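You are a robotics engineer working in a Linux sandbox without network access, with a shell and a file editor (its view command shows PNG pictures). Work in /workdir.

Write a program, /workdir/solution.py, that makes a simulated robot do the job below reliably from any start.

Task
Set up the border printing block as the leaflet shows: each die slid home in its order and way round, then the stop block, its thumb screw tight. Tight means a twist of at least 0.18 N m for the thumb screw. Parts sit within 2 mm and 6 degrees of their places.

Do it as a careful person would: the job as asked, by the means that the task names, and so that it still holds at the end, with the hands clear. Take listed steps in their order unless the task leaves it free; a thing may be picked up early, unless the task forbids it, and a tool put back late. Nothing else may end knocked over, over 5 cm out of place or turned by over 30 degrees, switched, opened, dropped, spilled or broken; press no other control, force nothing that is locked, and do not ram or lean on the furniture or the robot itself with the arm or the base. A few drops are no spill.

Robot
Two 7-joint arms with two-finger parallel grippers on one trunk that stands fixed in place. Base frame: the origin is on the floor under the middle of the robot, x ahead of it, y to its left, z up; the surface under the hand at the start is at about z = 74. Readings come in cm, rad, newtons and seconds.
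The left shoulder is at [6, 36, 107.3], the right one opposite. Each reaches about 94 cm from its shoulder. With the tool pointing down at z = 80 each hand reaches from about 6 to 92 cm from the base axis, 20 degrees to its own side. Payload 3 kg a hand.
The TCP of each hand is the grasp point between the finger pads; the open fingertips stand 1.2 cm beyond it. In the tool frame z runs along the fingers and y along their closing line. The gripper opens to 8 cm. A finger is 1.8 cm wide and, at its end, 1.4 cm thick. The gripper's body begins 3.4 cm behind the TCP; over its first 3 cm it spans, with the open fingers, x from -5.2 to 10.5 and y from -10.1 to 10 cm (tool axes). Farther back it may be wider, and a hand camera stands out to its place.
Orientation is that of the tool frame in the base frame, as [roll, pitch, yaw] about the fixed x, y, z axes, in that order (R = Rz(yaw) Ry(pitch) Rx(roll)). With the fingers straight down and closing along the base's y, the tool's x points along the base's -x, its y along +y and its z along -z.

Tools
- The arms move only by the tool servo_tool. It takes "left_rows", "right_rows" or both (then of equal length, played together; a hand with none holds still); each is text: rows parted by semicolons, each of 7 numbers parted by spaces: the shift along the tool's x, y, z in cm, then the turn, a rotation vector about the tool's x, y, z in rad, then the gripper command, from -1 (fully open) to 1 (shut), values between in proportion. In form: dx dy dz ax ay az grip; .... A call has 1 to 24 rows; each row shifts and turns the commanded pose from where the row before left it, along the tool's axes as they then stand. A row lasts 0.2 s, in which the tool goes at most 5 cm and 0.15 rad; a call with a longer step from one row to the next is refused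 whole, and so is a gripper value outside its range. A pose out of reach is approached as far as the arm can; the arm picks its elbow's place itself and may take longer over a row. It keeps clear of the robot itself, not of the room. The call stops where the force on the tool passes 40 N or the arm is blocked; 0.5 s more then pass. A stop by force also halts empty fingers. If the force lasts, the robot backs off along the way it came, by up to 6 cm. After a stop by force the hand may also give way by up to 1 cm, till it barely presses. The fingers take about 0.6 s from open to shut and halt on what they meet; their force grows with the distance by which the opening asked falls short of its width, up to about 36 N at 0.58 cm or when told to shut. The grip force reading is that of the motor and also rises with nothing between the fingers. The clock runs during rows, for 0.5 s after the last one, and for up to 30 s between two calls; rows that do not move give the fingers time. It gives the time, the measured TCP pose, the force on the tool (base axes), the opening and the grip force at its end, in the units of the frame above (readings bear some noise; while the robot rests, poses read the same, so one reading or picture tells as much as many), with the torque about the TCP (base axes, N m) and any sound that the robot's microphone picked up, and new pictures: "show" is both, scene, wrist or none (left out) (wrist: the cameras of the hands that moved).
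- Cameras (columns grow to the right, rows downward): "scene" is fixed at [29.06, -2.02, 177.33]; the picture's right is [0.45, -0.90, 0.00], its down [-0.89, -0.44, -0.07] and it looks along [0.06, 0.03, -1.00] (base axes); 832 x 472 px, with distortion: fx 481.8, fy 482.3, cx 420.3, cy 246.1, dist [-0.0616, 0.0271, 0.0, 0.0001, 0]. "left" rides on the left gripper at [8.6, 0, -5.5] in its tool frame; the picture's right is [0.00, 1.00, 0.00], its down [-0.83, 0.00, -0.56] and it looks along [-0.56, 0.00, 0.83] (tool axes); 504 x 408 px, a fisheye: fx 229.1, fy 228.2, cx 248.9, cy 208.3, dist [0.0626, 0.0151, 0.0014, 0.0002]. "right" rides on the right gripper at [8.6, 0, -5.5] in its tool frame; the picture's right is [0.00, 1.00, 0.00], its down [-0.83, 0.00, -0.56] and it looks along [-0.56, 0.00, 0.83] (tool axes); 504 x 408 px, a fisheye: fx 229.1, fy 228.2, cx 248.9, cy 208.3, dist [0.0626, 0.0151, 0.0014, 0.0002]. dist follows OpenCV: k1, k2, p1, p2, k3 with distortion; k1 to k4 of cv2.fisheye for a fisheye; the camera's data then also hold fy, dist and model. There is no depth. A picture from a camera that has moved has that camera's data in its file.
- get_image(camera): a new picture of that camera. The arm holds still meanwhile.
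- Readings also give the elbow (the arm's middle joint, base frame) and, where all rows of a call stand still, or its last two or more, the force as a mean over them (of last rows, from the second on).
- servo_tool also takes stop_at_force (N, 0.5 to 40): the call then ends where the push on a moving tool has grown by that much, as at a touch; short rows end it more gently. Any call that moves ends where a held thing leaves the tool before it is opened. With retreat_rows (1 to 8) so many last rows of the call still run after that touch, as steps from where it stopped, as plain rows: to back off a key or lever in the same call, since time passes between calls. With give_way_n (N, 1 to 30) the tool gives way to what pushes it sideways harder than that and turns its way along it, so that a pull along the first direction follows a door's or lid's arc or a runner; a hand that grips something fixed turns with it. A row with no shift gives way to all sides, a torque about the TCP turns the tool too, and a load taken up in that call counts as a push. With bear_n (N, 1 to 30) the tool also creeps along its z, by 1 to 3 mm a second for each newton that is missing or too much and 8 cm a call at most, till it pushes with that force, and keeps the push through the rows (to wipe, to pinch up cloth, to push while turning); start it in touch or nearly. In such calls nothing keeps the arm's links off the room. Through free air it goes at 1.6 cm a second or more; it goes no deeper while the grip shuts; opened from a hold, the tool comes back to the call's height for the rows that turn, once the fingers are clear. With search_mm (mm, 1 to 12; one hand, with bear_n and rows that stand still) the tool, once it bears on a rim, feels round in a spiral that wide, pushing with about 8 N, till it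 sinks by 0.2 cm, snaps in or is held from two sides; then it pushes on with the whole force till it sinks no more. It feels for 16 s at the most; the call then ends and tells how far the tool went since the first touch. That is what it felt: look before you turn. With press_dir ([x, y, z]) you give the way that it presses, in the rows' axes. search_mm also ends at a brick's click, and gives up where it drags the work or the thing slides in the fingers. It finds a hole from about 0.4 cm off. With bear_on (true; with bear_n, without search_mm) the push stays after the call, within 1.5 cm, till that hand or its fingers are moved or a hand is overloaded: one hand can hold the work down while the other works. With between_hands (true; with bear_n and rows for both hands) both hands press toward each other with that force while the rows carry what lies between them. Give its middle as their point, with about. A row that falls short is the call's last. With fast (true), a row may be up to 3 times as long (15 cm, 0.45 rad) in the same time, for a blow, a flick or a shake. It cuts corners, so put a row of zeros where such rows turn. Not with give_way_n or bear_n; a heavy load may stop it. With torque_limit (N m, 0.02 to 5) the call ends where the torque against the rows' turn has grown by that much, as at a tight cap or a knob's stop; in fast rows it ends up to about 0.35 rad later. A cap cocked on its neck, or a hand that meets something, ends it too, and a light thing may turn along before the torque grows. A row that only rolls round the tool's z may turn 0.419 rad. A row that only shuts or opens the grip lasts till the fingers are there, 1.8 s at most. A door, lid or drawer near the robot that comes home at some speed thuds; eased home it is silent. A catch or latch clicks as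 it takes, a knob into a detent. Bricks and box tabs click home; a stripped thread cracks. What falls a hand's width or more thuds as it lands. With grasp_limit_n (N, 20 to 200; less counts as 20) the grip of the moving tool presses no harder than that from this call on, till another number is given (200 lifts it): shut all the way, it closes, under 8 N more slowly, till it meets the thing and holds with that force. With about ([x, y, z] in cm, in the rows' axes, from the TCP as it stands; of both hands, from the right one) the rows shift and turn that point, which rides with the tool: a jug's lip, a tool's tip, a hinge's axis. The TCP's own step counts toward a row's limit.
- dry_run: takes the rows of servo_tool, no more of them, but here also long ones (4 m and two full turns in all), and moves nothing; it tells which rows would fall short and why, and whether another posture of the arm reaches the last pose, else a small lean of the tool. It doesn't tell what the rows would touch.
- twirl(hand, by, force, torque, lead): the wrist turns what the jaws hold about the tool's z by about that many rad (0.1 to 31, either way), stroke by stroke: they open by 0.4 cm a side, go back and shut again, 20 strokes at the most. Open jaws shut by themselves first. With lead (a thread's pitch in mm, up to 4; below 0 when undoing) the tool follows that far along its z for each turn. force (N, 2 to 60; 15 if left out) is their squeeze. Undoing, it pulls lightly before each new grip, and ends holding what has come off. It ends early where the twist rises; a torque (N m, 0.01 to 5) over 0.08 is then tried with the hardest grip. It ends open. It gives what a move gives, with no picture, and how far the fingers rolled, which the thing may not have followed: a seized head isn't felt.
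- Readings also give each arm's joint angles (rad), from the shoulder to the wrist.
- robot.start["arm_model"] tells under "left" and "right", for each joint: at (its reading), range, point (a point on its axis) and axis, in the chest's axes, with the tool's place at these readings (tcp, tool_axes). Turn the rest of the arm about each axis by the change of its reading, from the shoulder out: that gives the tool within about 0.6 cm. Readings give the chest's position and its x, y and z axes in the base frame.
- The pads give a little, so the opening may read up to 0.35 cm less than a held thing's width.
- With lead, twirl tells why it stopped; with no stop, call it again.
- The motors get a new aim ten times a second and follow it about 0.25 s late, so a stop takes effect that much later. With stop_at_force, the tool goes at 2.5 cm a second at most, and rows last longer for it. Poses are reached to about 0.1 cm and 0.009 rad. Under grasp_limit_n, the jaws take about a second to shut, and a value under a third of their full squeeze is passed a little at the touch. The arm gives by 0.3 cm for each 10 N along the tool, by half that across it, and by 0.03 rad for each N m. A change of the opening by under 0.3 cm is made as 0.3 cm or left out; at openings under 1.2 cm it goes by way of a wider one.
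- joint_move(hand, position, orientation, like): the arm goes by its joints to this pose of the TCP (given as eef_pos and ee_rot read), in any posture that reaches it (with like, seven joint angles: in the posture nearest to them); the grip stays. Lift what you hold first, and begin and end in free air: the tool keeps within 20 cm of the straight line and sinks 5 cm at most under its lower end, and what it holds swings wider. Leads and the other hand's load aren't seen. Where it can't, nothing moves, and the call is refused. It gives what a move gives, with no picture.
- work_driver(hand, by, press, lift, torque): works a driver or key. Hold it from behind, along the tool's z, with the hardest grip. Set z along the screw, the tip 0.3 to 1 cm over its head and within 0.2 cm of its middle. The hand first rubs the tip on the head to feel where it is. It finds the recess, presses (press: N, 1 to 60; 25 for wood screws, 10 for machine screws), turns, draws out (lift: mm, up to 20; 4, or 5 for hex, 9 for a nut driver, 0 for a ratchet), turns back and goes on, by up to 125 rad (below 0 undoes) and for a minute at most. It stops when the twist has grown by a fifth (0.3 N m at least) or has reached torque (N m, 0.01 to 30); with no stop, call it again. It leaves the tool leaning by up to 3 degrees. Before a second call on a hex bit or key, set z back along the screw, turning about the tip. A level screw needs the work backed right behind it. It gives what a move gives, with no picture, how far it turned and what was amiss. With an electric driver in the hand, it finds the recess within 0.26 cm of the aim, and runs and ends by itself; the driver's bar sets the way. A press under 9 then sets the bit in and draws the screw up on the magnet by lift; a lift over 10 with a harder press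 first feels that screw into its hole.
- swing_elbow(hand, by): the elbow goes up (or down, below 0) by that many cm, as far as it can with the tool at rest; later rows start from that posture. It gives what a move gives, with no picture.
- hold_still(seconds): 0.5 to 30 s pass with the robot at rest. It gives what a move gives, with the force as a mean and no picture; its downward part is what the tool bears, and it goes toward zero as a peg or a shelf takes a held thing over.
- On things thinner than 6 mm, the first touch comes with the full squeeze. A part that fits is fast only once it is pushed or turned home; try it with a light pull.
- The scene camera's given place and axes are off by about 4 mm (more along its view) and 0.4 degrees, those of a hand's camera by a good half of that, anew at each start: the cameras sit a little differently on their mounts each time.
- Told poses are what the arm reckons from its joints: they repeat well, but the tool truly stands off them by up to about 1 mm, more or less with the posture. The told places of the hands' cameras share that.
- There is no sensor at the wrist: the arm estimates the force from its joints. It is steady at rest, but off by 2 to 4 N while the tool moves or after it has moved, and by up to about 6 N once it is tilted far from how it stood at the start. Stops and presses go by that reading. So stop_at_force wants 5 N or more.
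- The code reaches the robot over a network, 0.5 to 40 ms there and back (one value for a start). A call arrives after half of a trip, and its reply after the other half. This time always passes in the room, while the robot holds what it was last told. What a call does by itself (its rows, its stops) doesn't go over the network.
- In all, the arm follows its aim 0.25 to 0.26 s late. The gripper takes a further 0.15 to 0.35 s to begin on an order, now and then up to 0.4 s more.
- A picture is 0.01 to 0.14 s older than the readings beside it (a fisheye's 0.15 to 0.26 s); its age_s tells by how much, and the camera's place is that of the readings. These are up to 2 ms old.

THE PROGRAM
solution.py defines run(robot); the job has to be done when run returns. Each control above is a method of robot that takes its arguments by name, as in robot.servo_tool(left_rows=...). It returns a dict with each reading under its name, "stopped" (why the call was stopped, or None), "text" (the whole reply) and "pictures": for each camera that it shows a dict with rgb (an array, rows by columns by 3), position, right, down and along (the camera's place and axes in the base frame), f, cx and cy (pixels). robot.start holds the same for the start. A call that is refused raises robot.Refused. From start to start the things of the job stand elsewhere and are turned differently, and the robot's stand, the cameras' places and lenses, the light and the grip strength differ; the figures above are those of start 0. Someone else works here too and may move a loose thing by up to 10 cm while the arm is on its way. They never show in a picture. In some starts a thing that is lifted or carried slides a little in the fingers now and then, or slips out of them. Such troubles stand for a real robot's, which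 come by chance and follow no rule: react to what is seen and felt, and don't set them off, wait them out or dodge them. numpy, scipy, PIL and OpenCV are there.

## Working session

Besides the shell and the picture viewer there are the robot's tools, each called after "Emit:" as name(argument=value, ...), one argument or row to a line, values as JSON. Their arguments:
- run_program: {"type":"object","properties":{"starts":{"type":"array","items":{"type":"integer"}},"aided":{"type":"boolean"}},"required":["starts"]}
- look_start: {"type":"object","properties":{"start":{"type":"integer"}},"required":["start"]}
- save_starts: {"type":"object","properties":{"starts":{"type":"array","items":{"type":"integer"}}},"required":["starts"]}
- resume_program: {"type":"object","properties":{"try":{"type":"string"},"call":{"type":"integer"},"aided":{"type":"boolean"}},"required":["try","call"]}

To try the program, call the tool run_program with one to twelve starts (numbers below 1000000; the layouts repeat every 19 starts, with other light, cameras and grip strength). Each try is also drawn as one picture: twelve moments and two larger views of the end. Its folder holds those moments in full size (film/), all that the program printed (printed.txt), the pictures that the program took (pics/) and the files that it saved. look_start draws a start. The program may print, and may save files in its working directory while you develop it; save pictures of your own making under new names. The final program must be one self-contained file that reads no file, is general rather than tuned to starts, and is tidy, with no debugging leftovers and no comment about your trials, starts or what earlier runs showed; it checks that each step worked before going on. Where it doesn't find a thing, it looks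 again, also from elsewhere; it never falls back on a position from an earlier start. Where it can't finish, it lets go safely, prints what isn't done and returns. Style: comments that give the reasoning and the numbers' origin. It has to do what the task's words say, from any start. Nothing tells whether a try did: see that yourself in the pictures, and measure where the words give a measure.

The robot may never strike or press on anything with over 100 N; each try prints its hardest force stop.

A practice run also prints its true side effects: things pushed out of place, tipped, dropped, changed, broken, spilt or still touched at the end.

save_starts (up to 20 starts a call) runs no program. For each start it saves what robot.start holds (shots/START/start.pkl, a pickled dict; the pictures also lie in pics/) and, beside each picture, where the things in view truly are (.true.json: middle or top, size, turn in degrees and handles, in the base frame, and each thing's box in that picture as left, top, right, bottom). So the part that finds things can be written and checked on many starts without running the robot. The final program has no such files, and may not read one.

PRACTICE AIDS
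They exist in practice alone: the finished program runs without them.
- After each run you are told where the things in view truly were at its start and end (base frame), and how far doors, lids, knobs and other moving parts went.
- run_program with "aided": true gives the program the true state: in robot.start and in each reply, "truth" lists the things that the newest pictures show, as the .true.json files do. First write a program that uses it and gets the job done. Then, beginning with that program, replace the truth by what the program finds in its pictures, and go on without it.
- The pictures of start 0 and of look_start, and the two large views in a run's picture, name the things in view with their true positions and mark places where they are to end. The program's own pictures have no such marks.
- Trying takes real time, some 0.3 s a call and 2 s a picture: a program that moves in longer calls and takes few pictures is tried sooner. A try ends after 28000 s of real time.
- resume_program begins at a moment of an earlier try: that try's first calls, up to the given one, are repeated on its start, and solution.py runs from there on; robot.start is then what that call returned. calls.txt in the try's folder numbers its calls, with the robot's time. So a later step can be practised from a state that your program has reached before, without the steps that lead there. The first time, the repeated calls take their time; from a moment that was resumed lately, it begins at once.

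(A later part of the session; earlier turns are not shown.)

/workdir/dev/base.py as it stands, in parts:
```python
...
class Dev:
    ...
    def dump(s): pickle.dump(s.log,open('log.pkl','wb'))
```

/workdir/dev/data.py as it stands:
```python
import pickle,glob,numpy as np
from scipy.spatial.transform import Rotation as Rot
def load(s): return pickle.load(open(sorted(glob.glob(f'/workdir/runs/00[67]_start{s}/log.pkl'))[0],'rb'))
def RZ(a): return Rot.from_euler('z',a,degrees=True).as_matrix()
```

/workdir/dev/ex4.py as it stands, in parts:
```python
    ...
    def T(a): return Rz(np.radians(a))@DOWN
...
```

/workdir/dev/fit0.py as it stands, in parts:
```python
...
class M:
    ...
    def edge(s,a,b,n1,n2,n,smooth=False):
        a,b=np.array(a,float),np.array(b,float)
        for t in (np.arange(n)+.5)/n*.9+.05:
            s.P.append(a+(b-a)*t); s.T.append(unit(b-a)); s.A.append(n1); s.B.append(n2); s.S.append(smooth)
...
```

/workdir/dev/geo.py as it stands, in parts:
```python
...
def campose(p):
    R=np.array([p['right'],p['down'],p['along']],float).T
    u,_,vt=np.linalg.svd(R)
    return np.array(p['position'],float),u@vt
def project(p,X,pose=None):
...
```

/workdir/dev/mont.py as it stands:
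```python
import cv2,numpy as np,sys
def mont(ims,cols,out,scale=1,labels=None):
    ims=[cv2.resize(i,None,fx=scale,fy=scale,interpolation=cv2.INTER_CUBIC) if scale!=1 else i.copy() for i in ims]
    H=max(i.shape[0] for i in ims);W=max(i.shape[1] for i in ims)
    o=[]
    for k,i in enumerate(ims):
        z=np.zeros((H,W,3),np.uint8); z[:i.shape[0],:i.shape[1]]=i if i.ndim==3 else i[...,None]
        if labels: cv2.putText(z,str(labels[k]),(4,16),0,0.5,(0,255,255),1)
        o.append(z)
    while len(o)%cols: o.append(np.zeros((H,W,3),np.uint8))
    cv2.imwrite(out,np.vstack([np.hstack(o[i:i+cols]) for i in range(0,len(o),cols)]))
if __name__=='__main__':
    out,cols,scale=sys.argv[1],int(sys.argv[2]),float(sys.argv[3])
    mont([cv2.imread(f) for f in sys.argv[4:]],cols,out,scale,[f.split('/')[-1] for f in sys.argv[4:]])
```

View /workdir/pics/a.png

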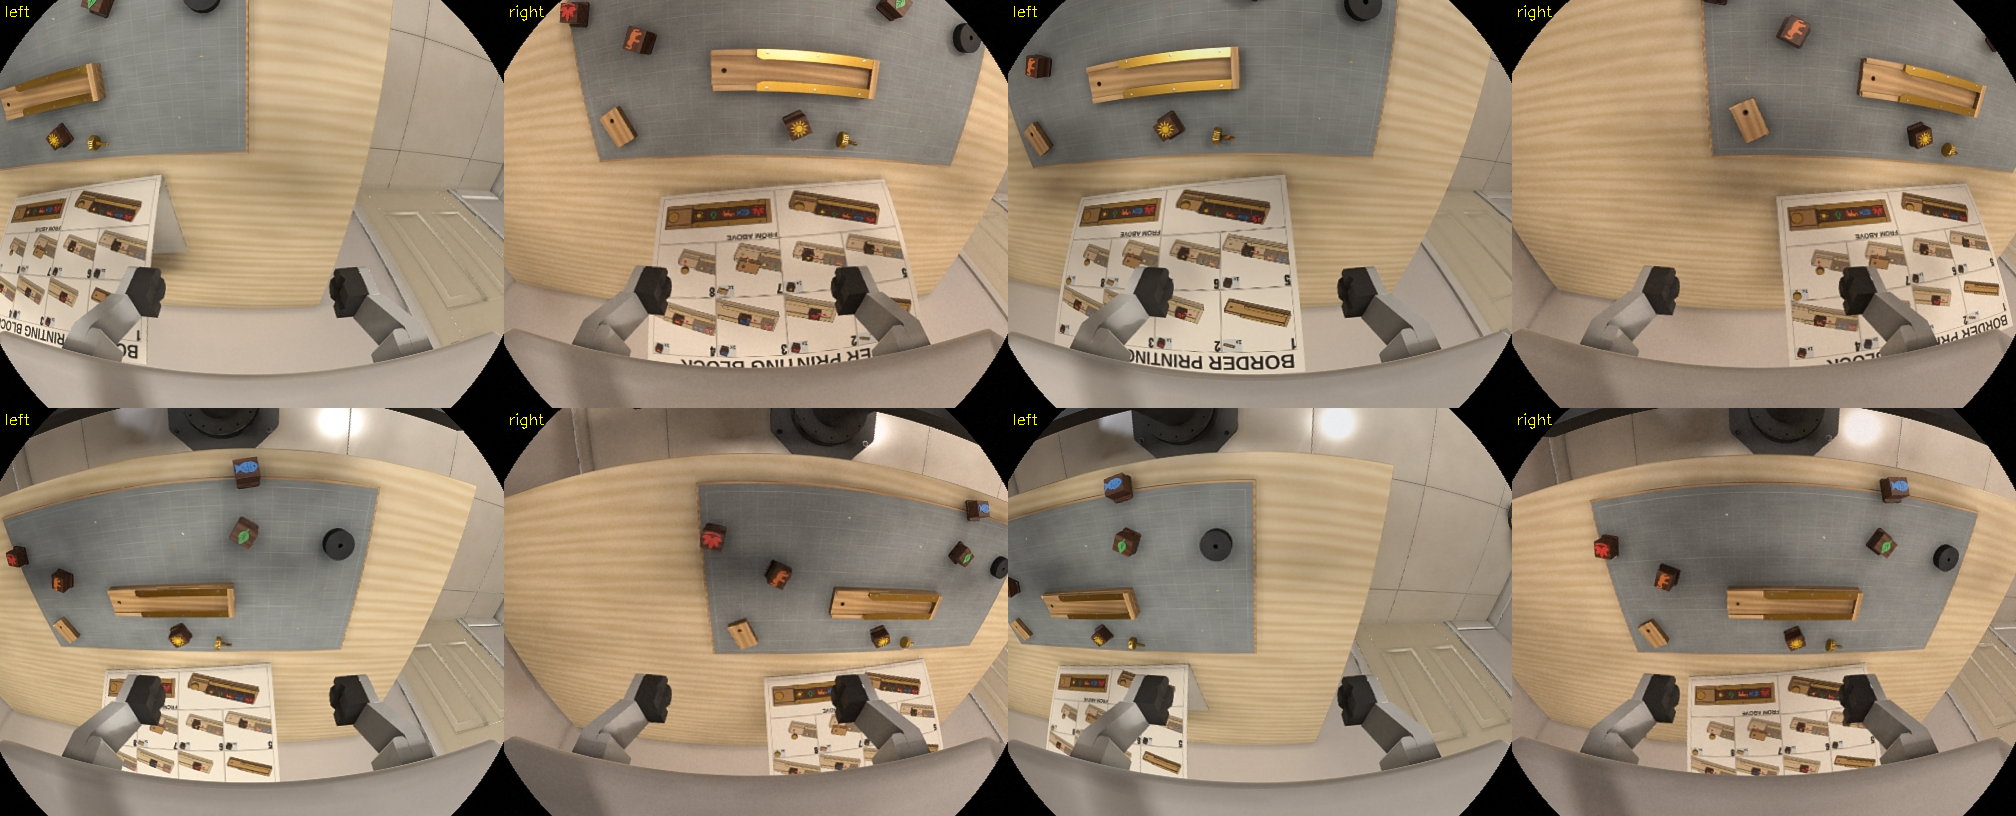

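```bash
cd /workdir/dev; cat > motif2.py <<'E'
import pickle,cv2,numpy as np
from mont import mont
av=pickle.load(open('tops.pkl','rb')); out=[]
for n,a in av.items():
    a=cv2.GaussianBlur(a,(0,0),2).astype(float); ch={'leaf':1,'fish':2,'sun':0,'elephant':0,'lotus':0}[n.split()[0]]
    v=a[...,ch].copy(); box=np.zeros(v.shape,bool); box[50:270,36:284]=1
    lo,hi=np.percentile(v[box],[25,85]); m=((v>(lo+hi)/2)&box).astype(np.uint8)
    if 'lotus' not in n: m=cv2.morphologyEx(m,cv2.MORPH_CLOSE,np.ones((5,5),np.uint8))
    cs=[c for c in cv2.findContours(m,cv2.RETR_EXTERNAL,cv2.CHAIN_APPROX_NONE)[0] if cv2.contourArea(c)>500]
    im=av[n][...,::-1].copy()
    for c in cs:
        p=cv2.approxPolyDP(c,3.6,True); cv2.polylines(im,[p],True,(255,255,255),1)
        q=(p[:,0]+.5-160)*.125*[1,-1]
        print(n,len(q),[tuple(np.round(x,1).tolist()) for x in q])
    out.append(im)
mont(out,5,'../pics/b.png')
E
python motif2.py
cat > v2.py <<'E'
from data import *; from mont import mont
mont([load(s)[5][2]['rgb'][:340,:,::-1] for s in range(19,38)],5,'../pics/a.png',.7,list(range(19,38)))
E
python v2.py
```

```text
leaf die 17 [(-0.2, 12.9), (-1.6, 12.7), (-3.8, 7.8), (-6.1, 4.8), (-7.1, 1.8), (-7.1, -1.2), (-6.1, -4.4), (-1.7, -7.8), (-1.6, -12.8), (-0.3, -12.6), (1.3, -7.9), (6.1, -4.2), (7.1, -0.8), (6.9, 1.7), (5.7, 4.8), (3.4, 7.8), (1.8, 11.7)]
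fish die 19 [(-14.7, 1.2), (-14.6, -1.4), (-13.1, -4.1), (-10.1, -6.3), (-6.8, -7.4), (1.6, -7.3), (3.9, -6.6), (7.9, -3.7), (10.4, -4.1), (13.6, -5.9), (14.4, -5.2), (13.4, -0.4), (14.2, 6.2), (9.6, 3.8), (8.1, 3.7), (3.2, 7.2), (-6.8, 7.6), (-10.2, 6.4), (-12.4, 4.8)]
sun die 40 [(0.2, 12.3), (-0.7, 11.8), (-1.8, 7.2), (-5.9, 10.7), (-5.9, 5.7), (-10.1, 5.9), (-10.3, 5.3), (-8.3, 1.7), (-11.8, 0.3), (-11.4, -0.7), (-8.4, -2.2), (-8.6, -3.3), (-10.1, -4.9), (-9.6, -6.1), (-7.2, -5.4), (-5.7, -6.1), (-5.7, -10.3), (-2.9, -7.9), (-2.4, -5.8), (-1.4, -5.9), (-1.2, -9.9), (-0.3, -11.7), (0.7, -10.7), (1.8, -6.3), (2.4, -6.4), (2.9, -8.4), (5.6, -10.7), (5.9, -9.3), (5.2, -5.9), (9.3, -6.4), (9.9, -5.3), (7.9, -2.3), (11.2, -0.9), (10.8, 0.3), (8.1, 1.4), (10.1, 5.8), (5.6, 5.7), (5.9, 10.6), (4.8, 10.3), (1.9, 6.9)]
elephant die 30 [(-14.3, 8.1), (-14.3, 0.9), (-11.6, -1.1), (-7.1, 0.1), (-3.4, -0.4), (-2.3, -1.8), (-2.4, -7.9), (-1.4, -8.7), (1.2, -8.1), (1.4, -3.6), (2.3, -2.2), (5.8, -2.3), (9.3, -8.8), (11.8, -7.7), (10.9, -3.7), (11.2, 0.1), (12.9, -0.4), (13.4, -2.8), (14.7, -2.7), (14.4, 0.4), (13.1, 3.3), (8.8, 5.7), (6.7, 6.3), (-0.8, 6.1), (-5.8, 7.9), (-8.8, 6.6), (-9.7, 3.2), (-10.7, 2.9), (-11.4, 7.8), (-12.7, 8.9)]
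lotus die 36 [(-1.1, 13.2), (-3.1, 8.1), (-3.9, 3.4), (-10.9, 6.7), (-11.3, 5.1), (-9.7, -0.9), (-14.2, -2.8), (-15.4, -4.1), (-11.8, -7.2), (-9.9, -7.8), (-4.9, -7.4), (-2.9, -6.7), (-1.4, -4.9), (-0.1, -4.9), (2.7, -7.3), (8.7, -8.2), (7.8, -9.2), (0.2, -11.2), (-3.2, -11.1), (-11.1, -9.2), (-11.3, -10.6), (-10.3, -11.4), (-3.4, -13.6), (1.4, -13.7), (10.3, -11.2), (10.8, -10.1), (9.4, -8.2), (12.4, -5.8), (13.8, -3.2), (8.8, -0.7), (10.6, 3.7), (10.2, 6.7), (8.3, 6.6), (3.2, 4.1), (1.6, 9.9), (-0.1, 12.7)]
```

View /workdir/pics/a.png

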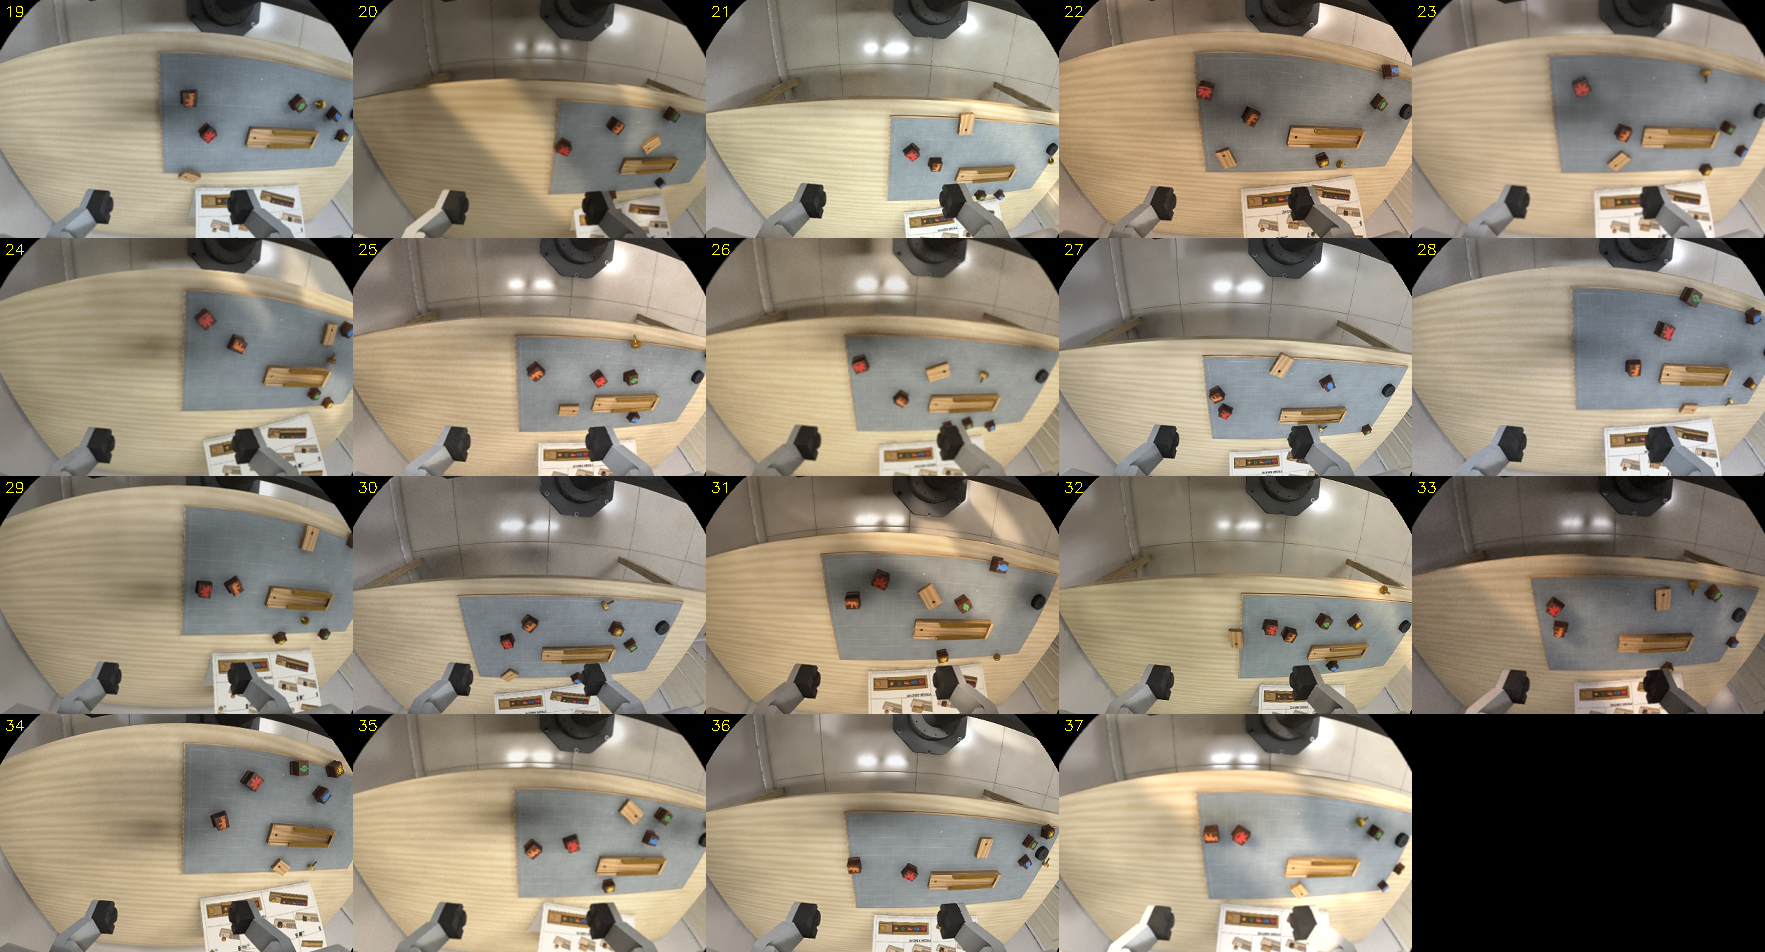

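```bash
cd /workdir/dev; cat > p1_shapes.py <<'E'

# --------------------------------------------------------------------------------------------------
# Small geometry
# --------------------------------------------------------------------------------------------------

EX, EY, EZ = np.eye(3)
DOWN = np.diag([-1.0, 1.0, -1.0])       # fingers straight down, closing along the base's y


def unit(v):
    return v / (np.linalg.norm(v, axis=-1, keepdims=True) + 1e-12)


def turn(axis, degrees):
    return Rotation.from_rotvec(np.asarray(axis, float) * np.radians(degrees)).as_matrix()


def rotvec(R):
    return Rotation.from_matrix(R).as_rotvec()


def heading(v):
    """Direction of a vector seen from above, in degrees."""
    return np.degrees(np.arctan2(v[1], v[0]))


def angle(a, b):
    return np.degrees(np.arccos(np.clip(unit(a) @ unit(b), -1, 1)))


class Pose:
    """A place and an orientation. a @ b chains poses; a(points) maps points out of the frame a."""

    def __init__(self, p=(0, 0, 0), R=np.eye(3)):
        self.p, self.R = np.array(p, float), np.array(R, float)

    def __matmul__(self, other):
        return Pose(self(other.p), self.R @ other.R)

    def __call__(self, points):
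        return np.asarray(points, float) @ self.R.T + self.p

    def inv(self):
        return Pose(-self.p @ self.R, self.R.T)

    def moved(self, shift):
        """Shifted along the base's axes."""
        return Pose(self.p + shift, self.R)

    def nudged(self, twist):
        """Shifted and turned (cm, rad) along its own axes."""
        return self @ Pose(twist[:3], Rotation.from_rotvec(twist[3:]).as_matrix())


# --------------------------------------------------------------------------------------------------
# Shapes. The sizes are measured on close pictures of the kit, to about 0.3 mm.
# --------------------------------------------------------------------------------------------------

class Shape:
    """A union of upright prisms, with points sampled on its edges and on its faces."""

    def __init__(self, spacing):
        self.spacing = spacing
        self.solids, self._edges, self._faces = [], [], []

    def line(self, a, b, side1=EZ, side2=EZ, smooth=False):
        """An edge between faces with these normals; a smooth one shows only as a silhouette."""
        a, b = np.array(a, float), np.array(b, float)
        n = max(1, round(np.linalg.norm(b - a) / self.spacing))
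        for t in (np.arange(n) + 0.5) / n:
            self._edges.append([*(a + (b - a) * t), *unit(b - a), *side1, *side2, smooth])

    def outline(self, xy, z):
        for a, b in zip(xy, np.roll(xy, -1, 0)):
            self.line([*a, z], [*b, z])

    def prism(self, xy, z0, z1, paint, smooth=False, base=True):
        """xy runs anticlockwise. base is False where the prism grows out of another without a seam."""
        xy = np.array(xy, float)
        step = np.roll(xy, -1, 0) - xy
        normals = unit(np.c_[step[:, 1], -step[:, 0], np.zeros(len(xy))])
        offsets = (normals[:, :2] * xy).sum(1)
        self.solids.append((np.vstack([normals, EZ, -EZ]), np.r_[offsets, z1, -z0]))

        def cells(lo, hi):
            n = max(1, round((hi - lo) / self.spacing))
            return lo + (np.arange(n) + 0.5) * (hi - lo) / n, (hi - lo) / n

        zs, dz = cells(z0, z1)
        for a, d, n, n_next in zip(xy, step, normals, np.roll(normals, -1, 0)):
            self.line([*a, z1], [*(a + d), z1], n, EZ)
            if base:
                self.line([*a, z0], [*(a + d), z0], n, -EZ)
            self.line([*(a + d), z0], [*(a + d), z1], n, n_next, smooth)
            ss, ds = cells(0, np.linalg.norm(d))
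            self._faces += [[*(a + unit(d) * s), z, *n, ds * dz, paint] for s in ss for z in zs]
        (xs, dx), (ys, dy) = (cells(lo, hi) for lo, hi in zip(xy.min(0), xy.max(0)))
        for q in itertools.product(xs, ys):
            if (normals[:, :2] @ q < offsets).all():
                self._faces += [[*q, z1, *EZ, dx * dy, paint], [*q, z0, *-EZ, dx * dy, paint]]

    def box(self, x0, x1, y0, y1, z0, z1, paint, base=True):
        y0, y1 = sorted((y0, y1))
        self.prism([(x0, y0), (x1, y0), (x1, y1), (x0, y1)], z0, z1, paint, base=base)

    def finish(self):
        e, f = np.array(self._edges), np.array(self._faces)
        f = f[self.distance(f[:, :3] + 0.03 * f[:, 3:6]) > 0]       # drop faces that lie inside
        self.edge, self.tangent, self.side1, self.side2 = (e[:, i:i + 3] for i in (0, 3, 6, 9))
        self.smooth = e[:, 12] > 0
        self.face, self.normal, self.area, self.paint = f[:, :3], f[:, 3:6], f[:, 6], f[:, 7].astype(int)
        self.middle = (self.edge.min(0) + self.edge.max(0)) / 2
        self.radius = np.linalg.norm(self.edge - self.middle, axis=1).max()
        return self

    def distance(self, points):
        """Distance of points from the shape, below 0 inside; near corners it errs on the short side."""
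        return np.min([(points @ normals.T - offsets).max(-1) for normals, offsets in self.solids], 0)

    def hides(self, points, eye):
        """Which of the points the shape hides from the eye (all in the shape's frame)."""
        ray = eye - points
        start = points + 0.06 * unit(ray)
        hidden = np.zeros(len(points), bool)
        for normals, offsets in self.solids:
            rate = ray @ normals.T
            t = (offsets - 0.015 - start @ normals.T) / np.where(rate == 0, 1e-9, rate)
            hidden |= np.where(rate < 0, t, 0).max(1) < np.where(rate >= 0, t, 1).min(1)
        return hidden


def circle(radius, n, x=0.0, y=0.0):
    a = np.arange(n) * 2 * np.pi / n
    return np.c_[x + radius * np.cos(a), y + radius * np.sin(a)]


def mirrored(half):
    return half + [(-x, y) for x, y in half[::-1] if x]


# Outlines of the motifs in mm, traced from the dies: x to the right, y up as the motif stands upright.
MOTIFS = {
    "lotus": [mirrored([(0, 13.2), (2.4, 8.5), (3.5, 3.7), (10.6, 6.7), (9.3, -0.8), (14.6, -3.6),
                        (11.5, -7.2), (3.5, -7.4), (0, -4.8)]),
              mirrored([(0, -11.3), (4, -10.8), (10.4, -8.8), (10.8, -10.9), (3, -13.6)])],
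    "fish": [[(y, x) for x, y in mirrored([(0, -14.9), (4.4, -12.8), (6.3, -10.1), (7.5, -6.8), (7.3, 2),
                                           (3.7, 8), (3.9, 10), (6.1, 14.2), (0, 13.4)])]],
    "elephant": [[(-14.3, 8.4), (-14.3, 0.9), (-11.6, -1.1), (-7.1, 0.1), (-2.6, -0.8), (-2.4, -8.5),
                  (1.2, -8.5), (1.6, -2.3), (5.8, -2.3), (8.6, -8.6), (11.8, -8.4), (11, -2.6),
                  (14.7, -2.7), (13.3, 3.1), (8.3, 6.1), (-0.8, 6.1), (-5.8, 7.9), (-8.8, 6.6),
                  (-10.2, 2.8), (-11.6, 8.4)]],
    "leaf": [mirrored([(0, 13.2), (1.5, 12.2), (3.6, 7.8), (5.9, 4.8), (7.1, 0.4), (6.1, -4.3),
                       (1.3, -7.9), (0.7, -12.7)])],
    "sun": [circle(1, 24) * np.tile([12.6, 7.3], 12)[:, None]],
}
DIES = list(MOTIFS)
PAINTS = DIES + ["dark wood", "light wood", "brass", "black", "paper", "mat", "table"]
DARK_WOOD, LIGHT_WOOD, BRASS, BLACK, PAPER, MAT, TABLE = range(len(DIES), len(PAINTS))

DIE_LENGTH, DIE_WIDTH, DIE_HEIGHT, FOOT_WIDTH = 3.19, 2.78, 2.71, 3.77
STOP_LENGTH, STOP_WIDTH, STOP_HEIGHT, STOP_HOLE = 5.8, 3.8, 1.5, 1.41
HEAD_RADIUS, HEAD_TOP, NECK, TIP = 1.3, 1.58, 0.62, -1.57       # along the screw, from its middle
# The holder: x runs from the closed end to the open bay, z up from its underside.
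FLOOR, END_WALL, LIP_END, LIP_TOP, HOLE = 1.4, -10.6, 5.4, 2.3, 9.75
MAT_LENGTH, MAT_WIDTH, MAT_THICKNESS = 68.0, 33.0, 0.8


def in_motif(name, xy):
    """Which of the points (cm, on a die's top) lie on the motif."""
    outlines = [np.float32(o) / 10 for o in MOTIFS[name]]
    return np.array([any(cv2.pointPolygonTest(o, (float(x), float(y)), False) > 0 for o in outlines)
                     for x, y in xy])


def die_shape(name):
    """Origin under the middle of the foot; x runs along the channel, the foot stands out in y."""
    s, a, f, c = Shape(0.28), DIE_LENGTH / 2, FOOT_WIDTH / 2, 0.2
    s.prism([(c - a, -f), (a - c, -f), (a, c - f), (a, f - c), (a - c, f), (c - a, f), (-a, f - c),
             (-a, c - f)], 0, 0.55, DARK_WOOD)
    s.box(-a, a, -DIE_WIDTH / 2, DIE_WIDTH / 2, 0.55, DIE_HEIGHT, DARK_WOOD, base=False)
    if name != "sun":       # the sun's rays are too fine to serve as edges
        for o in MOTIFS[name]:
            s.outline(np.array(o) / 10, DIE_HEIGHT + 0.09)
    s.finish()
    top = np.flatnonzero(s.face[:, 2] == DIE_HEIGHT)
    s.paint[top[in_motif(name, s.face[top, :2])]] = PAINTS.index(name)
    return s


def stop_shape():
    s = Shape(0.35)
    s.box(-STOP_LENGTH / 2, STOP_LENGTH / 2, -STOP_WIDTH / 2, STOP_WIDTH / 2, -STOP_HEIGHT / 2,
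          STOP_HEIGHT / 2, LIGHT_WOOD)
    s.outline(circle(0.33, 12, STOP_HOLE), STOP_HEIGHT / 2)
    return s.finish()


def screw_shape():
    s = Shape(0.22)
    s.prism(circle(HEAD_RADIUS, 28), NECK, HEAD_TOP, BRASS, smooth=True)
    s.prism(circle(0.27, 8), TIP, NECK, BRASS, smooth=True)
    return s.finish()


def holder_shape():
    s = Shape(0.5)
    s.box(-11.6, 11.55, -2.8, 2.8, 0, FLOOR, LIGHT_WOOD)
    s.box(-11.6, END_WALL, -2.8, 2.8, FLOOR, 2.38, LIGHT_WOOD, base=False)
    for side in (1, -1):
        s.box(LIP_END, 11.4, 2.03 * side, 2.8 * side, FLOOR, 1.7, LIGHT_WOOD)
        s.box(END_WALL, LIP_END, 2.03 * side, 2.8 * side, FLOOR, 2.07, LIGHT_WOOD, base=False)
        lip = [(END_WALL, 1.46), (4.66, 1.46), (LIP_END, 1.8), (LIP_END, 2.8), (END_WALL, 2.8)]
        s.prism([(x, y * side) for x, y in lip[::side]], 2.07, LIP_TOP, BRASS, base=False)
    s.outline(circle(0.32, 12, HOLE), FLOOR)
    return s.finish()


def rest_shape():
    s = Shape(0.5)
    s.prism(circle(2.4, 24), 0, 1.8, BLACK, smooth=True)
    return s.finish()


def mat_shape():
    s = Shape(1.5)
    s.box(-MAT_LENGTH / 2, MAT_LENGTH / 2, -MAT_WIDTH / 2, MAT_WIDTH / 2, -MAT_THICKNESS, 0, MAT)
    return s.finish()


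SHAPES = {name: die_shape(name) for name in DIES}
SHAPES.update(stop=stop_shape(), screw=screw_shape(), holder=holder_shape(), rest=rest_shape(),
              mat=mat_shape())
E
cat > p0_head.py <<'E'
"""Sets up the border printing block."""
import itertools

import cv2
import numpy as np
from scipy.spatial.transform import Rotation
E
cat > col.py <<'E'
exec(open('p0_head.py').read()+open('p1_shapes.py').read())
from data import *; from geo import *; from fit0 import HM
for n,s in SHAPES.items(): print(n,len(s.edge),len(s.face))
b1={r[0]:r for r in pickle.load(open('b1.pkl','rb'))}
NM={'stop block':'stop','thumb screw':'screw','die holder':'holder','screw rest':'rest','grey project board':'mat'}
rows=[]
for s in b1:
    L=load(s); T=L[-1][4]; _,nm,C,O=b1[s]
    P={NM.get(n,n.split()[0]):Pose(*o) for n,o in zip(nm,O)}
    P['mat']=Pose([*T['grey project board']['centre'][:2],74.8],RZ(-90)); P['rest']=Pose([*T['screw rest']['centre'][:2],74.8])
    t=T['thumb screw']
    if t['tilt']==90: P['screw']=Pose(t['centre'],RZ(t['yaw'])@turn(EY,90))
    # white from overview
    for i,l in enumerate(L):
        p=l[2]; cp=C[i-8] if i>=8 else campose(p); im=p['rgb'].astype(np.float32)
        def samp(X):
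            uv=project(p,X,cp); ok=(uv[:,0]>1)&(uv[:,0]<502)&(uv[:,1]>1)&(uv[:,1]<406)&((X-cp[0])@cp[1][:,2]>0)
            ok[ok]=HM[uv[ok,1].astype(int),uv[ok,0].astype(int)]>0
            u=uv[ok].astype(np.float32)
            return cv2.remap(im,u[None,:,0],u[None,:,1],cv2.INTER_LINEAR)[0] if ok.any() else np.zeros((0,3))
        S=SHAPES['mat']; m=samp(P['mat'](S.face[S.normal[:,2]>.5])); w=np.median(m,0) if len(m)>30 else None
        if w is None: continue
        g=np.mgrid[-45:45:1.5,-20:20:1.5].reshape(2,-1).T; g=g[(abs(g[:,0])>35.5)|(abs(g[:,1])>17.5)]
        tb=samp(P['mat'](np.c_[g,np.full(len(g),-.8)]))
        rows.append((s,i,TABLE,'table',w,tb))
        for n,q in P.items():
            S=SHAPES[n]; e=q.inv()(cp[0])
            if n!='mat' and np.linalg.norm(e)>42: continue
            ok=(((e-S.face)*S.normal).sum(1)/np.linalg.norm(e-S.face,axis=1)>.25)&~S.hides(S.face,e)
            for k in set(S.paint[ok]):
                rows.append((s,i,k,n,w,samp(q(S.face[ok&(S.paint==k)]))))
pickle.dump(rows,open('col.pkl','wb'))
for s in b1:
    W=np.array([r[4] for r in rows if r[0]==s and r[3]=='table']); print(s,W[:8:2].round().tolist(),W[1:8:2].mean(0).round(),'near',W[8:].min(0).round(),W[8:].max(0).round())
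def feat(c,w):
    l=np.log((c+4)/(w+4)); return np.c_[l.mean(1),l[:,0]-l[:,1],(l[:,0]+l[:,1])/2-l[:,2]]
for k,pn in enumerate(PAINTS):
  for ob in sorted({r[3] if r[3] not in DIES else 'die' for r in rows if r[2]==k}):
    for near in (0,1):
        F=np.vstack([feat(r[5],r[4]) for r in rows if r[2]==k and (r[1]>=8)==near and (r[3] if r[3] not in DIES else 'die')==ob])
        print(pn,ob,near,len(F),np.percentile(F,[5,25,50,75,95],axis=0).T.round(2).tolist())
E
OMP_NUM_THREADS=1 python col.py
```

```text
lotus 240 729
fish 214 729
elephant 221 729
leaf 211 729
sun 186 729
stop 140 598
screw 264 416
holder 700 1838
rest 144 256
mat 272 2114
19 [[137.0, 141.0, 146.0], [124.0, 129.0, 134.0], [129.0, 135.0, 140.0], [128.0, 132.0, 137.0]] [133. 144. 150.] near [ 96. 104. 111.] [135. 144. 149.]
20 [[97.0, 97.0, 91.0], [105.0, 105.0, 99.0], [125.0, 127.0, 120.0], [119.0, 119.0, 113.0]] [106. 108. 104.] near [93. 95. 91.] [122. 121. 115.]
22 [[130.0, 126.0, 114.0], [113.0, 109.0, 99.0], [129.0, 127.0, 117.0], [123.0, 121.0, 113.0]] [129. 120. 108.] near [109. 106.  93.] [138. 132. 124.]
23 [[141.0, 147.0, 144.0], [129.0, 136.0, 133.0], [135.0, 140.0, 137.0], [147.0, 153.0, 149.0]] [133. 133. 131.] near [108. 105.  99.] [137. 140. 135.]
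24 [[111.0, 120.0, 120.0], [117.0, 126.0, 125.0], [129.0, 138.0, 137.0], [115.0, 123.0, 122.0]] [120. 126. 126.] near [116. 122. 121.] [137. 145. 146.]
25 [[122.0, 118.0, 114.0], [123.0, 119.0, 116.0], [125.0, 123.0, 120.0], [125.0, 122.0, 121.0]] [150. 148. 144.] near [109. 106. 104.] [148. 149. 148.]
26 [[163.0, 158.0, 147.0], [156.0, 153.0, 139.0], [178.0, 175.0, 164.0], [183.0, 178.0, 166.0]] [145. 145. 136.] near [113. 112. 104.] [165. 166. 156.]
27 [[130.0, 140.0, 146.0], [117.0, 124.0, 129.0], [126.0, 135.0, 141.0], [141.0, 150.0, 157.0]] [155. 164. 170.] near [114. 121. 123.] [161. 167. 173.]
28 [[158.0, 159.0, 165.0], [132.0, 135.0, 140.0], [135.0, 137.0, 142.0], [154.0, 155.0, 161.0]] [131. 137. 143.] near [117. 116. 121.] [152. 151. 158.]
29 [[120.0, 124.0, 125.0], [127.0, 132.0, 133.0], [137.0, 141.0, 141.0], [125.0, 126.0, 127.0]] [129. 135. 134.] near [118. 116. 112.] [150. 154. 154.]
30 [[169.0, 166.0, 163.0], [160.0, 157.0, 155.0], [164.0, 160.0, 156.0], [188.0, 186.0, 184.0]] [133. 136. 139.] near [120. 122. 123.] [175. 175. 173.]
31 [[137.0, 136.0, 128.0], [129.0, 128.0, 118.0], [157.0, 157.0, 149.0], [159.0, 159.0, 150.0]] [127. 123. 114.] near [112. 105.  90.] [158. 154. 144.]
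32 [[86.0, 89.0, 85.0], [87.0, 91.0, 87.0], [99.0, 104.0, 100.0], [92.0, 94.0, 88.0]] [123. 129. 125.] near [80. 80. 78.] [120. 124. 119.]
33 [[125.0, 124.0, 126.0], [118.0, 118.0, 117.0], [135.0, 137.0, 139.0], [130.0, 130.0, 133.0]] [105. 102. 102.] near [93. 88. 86.] [136. 138. 141.]
34 [[134.0, 136.0, 134.0], [134.0, 136.0, 136.0], [129.0, 132.0, 133.0], [117.0, 119.0, 120.0]] [137. 139. 134.] near [111. 107. 104.] [152. 155. 152.]
35 [[129.0, 129.0, 127.0], [133.0, 134.0, 132.0], [131.0, 132.0, 127.0], [143.0, 144.0, 141.0]] [147. 148. 140.] near [123. 121. 113.] [162. 163. 157.]
36 [[140.0, 138.0, 129.0], [127.0, 126.0, 118.0], [141.0, 139.0, 132.0], [150.0, 148.0, 140.0]] [136. 140. 138.] near [124. 124. 120.] [163. 160. 151.]
37 [[148.0, 153.0, 154.0], [152.0, 157.0, 156.0], [147.0, 153.0, 151.0], [170.0, 176.0, 175.0]] [158. 160. 157.] near [139. 145. 140.] [167. 169. 165.]
lotus die 0 2165 [[-0.85, -0.48, -0.35, -0.23, -0.01], [0.34, 0.64, 0.79, 0.9, 1.02], [0.24, 0.4, 0.49, 0.56, 0.66]]
lotus die 1 6437 [[-1.14, -0.73, -0.49, -0.3, -0.08], [0.58, 0.84, 0.97, 1.06, 1.17], [0.36, 0.53, 0.61, 0.68, 0.81]]
fish die 0 1470 [[-0.45, -0.14, -0.04, 0.04, 0.15], [-0.48, -0.4, -0.32, -0.18, 0.1], [-0.66, -0.58, -0.5, -0.37, -0.06]]
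fish die 1 4374 [[-0.76, -0.36, -0.17, 0.0, 0.15], [-0.54, -0.49, -0.43, -0.31, -0.03], [-0.72, -0.66, -0.61, -0.51, -0.23]]
elephant die 0 1478 [[-0.65, -0.35, -0.17, -0.05, 0.13], [0.32, 0.43, 0.49, 0.54, 0.59], [0.32, 0.51, 0.62, 0.73, 0.84]]
elephant die 1 3725 [[-0.93, -0.5, -0.26, -0.08, 0.1], [0.39, 0.49, 0.55, 0.61, 0.68], [0.52, 0.69, 0.8, 0.91, 1.07]]
leaf die 0 1542 [[-0.63, -0.35, -0.21, -0.09, 0.07], [-0.57, -0.45, -0.33, -0.1, 0.22], [0.14, 0.19, 0.22, 0.27, 0.4]]
leaf die 1 3899 [[-1.04, -0.62, -0.38, -0.17, 0.0], [-0.67, -0.58, -0.48, -0.3, 0.09], [0.14, 0.2, 0.23, 0.3, 0.45]]
sun die 0 1190 [[-0.73, -0.36, -0.19, -0.03, 0.16], [0.16, 0.21, 0.24, 0.27, 0.34], [0.34, 0.66, 0.91, 1.09, 1.3]]
sun die 1 4381 [[-1.13, -0.6, -0.28, -0.05, 0.18], [0.13, 0.19, 0.23, 0.28, 0.36], [0.6, 0.85, 1.07, 1.31, 1.87]]
dark wood die 0 42853 [[-1.44, -1.12, -0.76, -0.45, -0.13], [-0.0, 0.16, 0.27, 0.35, 0.5], [-0.02, 0.16, 0.27, 0.38, 0.58]]
dark wood die 1 157878 [[-1.63, -1.31, -1.09, -0.75, -0.24], [0.05, 0.25, 0.33, 0.39, 0.52], [0.04, 0.26, 0.36, 0.46, 0.69]]
light wood holder 0 20721 [[-0.52, -0.23, -0.03, 0.09, 0.23], [0.13, 0.21, 0.23, 0.25, 0.29], [0.2, 0.37, 0.42, 0.47, 0.62]]
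light wood holder 1 93978 [[-0.86, -0.46, -0.16, 0.05, 0.23], [0.16, 0.21, 0.23, 0.25, 0.32], [0.28, 0.38, 0.43, 0.49, 0.67]]
light wood stop 0 10670 [[-0.67, -0.11, 0.05, 0.15, 0.26], [0.09, 0.2, 0.23, 0.25, 0.28], [0.12, 0.33, 0.4, 0.45, 0.53]]
light wood stop 1 38287 [[-0.9, -0.49, -0.05, 0.11, 0.24], [0.12, 0.2, 0.23, 0.26, 0.3], [0.19, 0.37, 0.43, 0.49, 0.58]]
brass holder 0 11034 [[-0.77, -0.54, -0.36, -0.05, 0.5], [0.05, 0.22, 0.27, 0.31, 0.35], [0.16, 0.59, 0.85, 1.0, 1.14]]
brass holder 1 45782 [[-0.86, -0.52, -0.37, -0.23, 0.2], [0.13, 0.23, 0.27, 0.3, 0.36], [0.37, 0.68, 0.86, 0.98, 1.16]]
brass screw 0 6438 [[-0.89, -0.41, -0.19, -0.06, 0.19], [-0.03, -0.01, 0.08, 0.2, 0.32], [-0.06, -0.03, 0.14, 0.51, 0.96]]
brass screw 1 16773 [[-1.14, -0.68, -0.33, -0.07, 0.29], [-0.05, -0.02, 0.09, 0.23, 0.36], [-0.07, -0.03, 0.2, 0.79, 1.24]]
black rest 0 4409 [[-1.63, -0.9, -0.79, -0.7, -0.28], [-0.03, -0.01, 0.01, 0.02, 0.05], [-0.06, -0.03, -0.02, 0.0, 0.04]]
black rest 1 8446 [[-1.82, -1.29, -0.92, -0.83, -0.45], [-0.05, -0.01, 0.01, 0.03, 0.07], [-0.07, -0.03, -0.01, 0.01, 0.07]]
mat mat 0 123892 [[-0.59, -0.11, -0.0, 0.06, 0.16], [-0.03, -0.02, -0.01, 0.02, 0.27], [-0.05, -0.03, -0.02, 0.03, 0.5]]
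mat mat 1 161808 [[-0.87, -0.2, -0.0, 0.09, 0.2], [-0.06, -0.03, -0.01, 0.02, 0.3], [-0.08, -0.04, -0.02, 0.04, 0.59]]
table table 0 47769 [[0.03, 0.2, 0.27, 0.34, 0.43], [0.08, 0.11, 0.12, 0.13, 0.15], [0.18, 0.22, 0.24, 0.26, 0.3]]
table table 1 50296 [[-0.07, 0.22, 0.31, 0.38, 0.48], [0.05, 0.09, 0.11, 0.12, 0.15], [0.13, 0.2, 0.23, 0.25, 0.31]]
```

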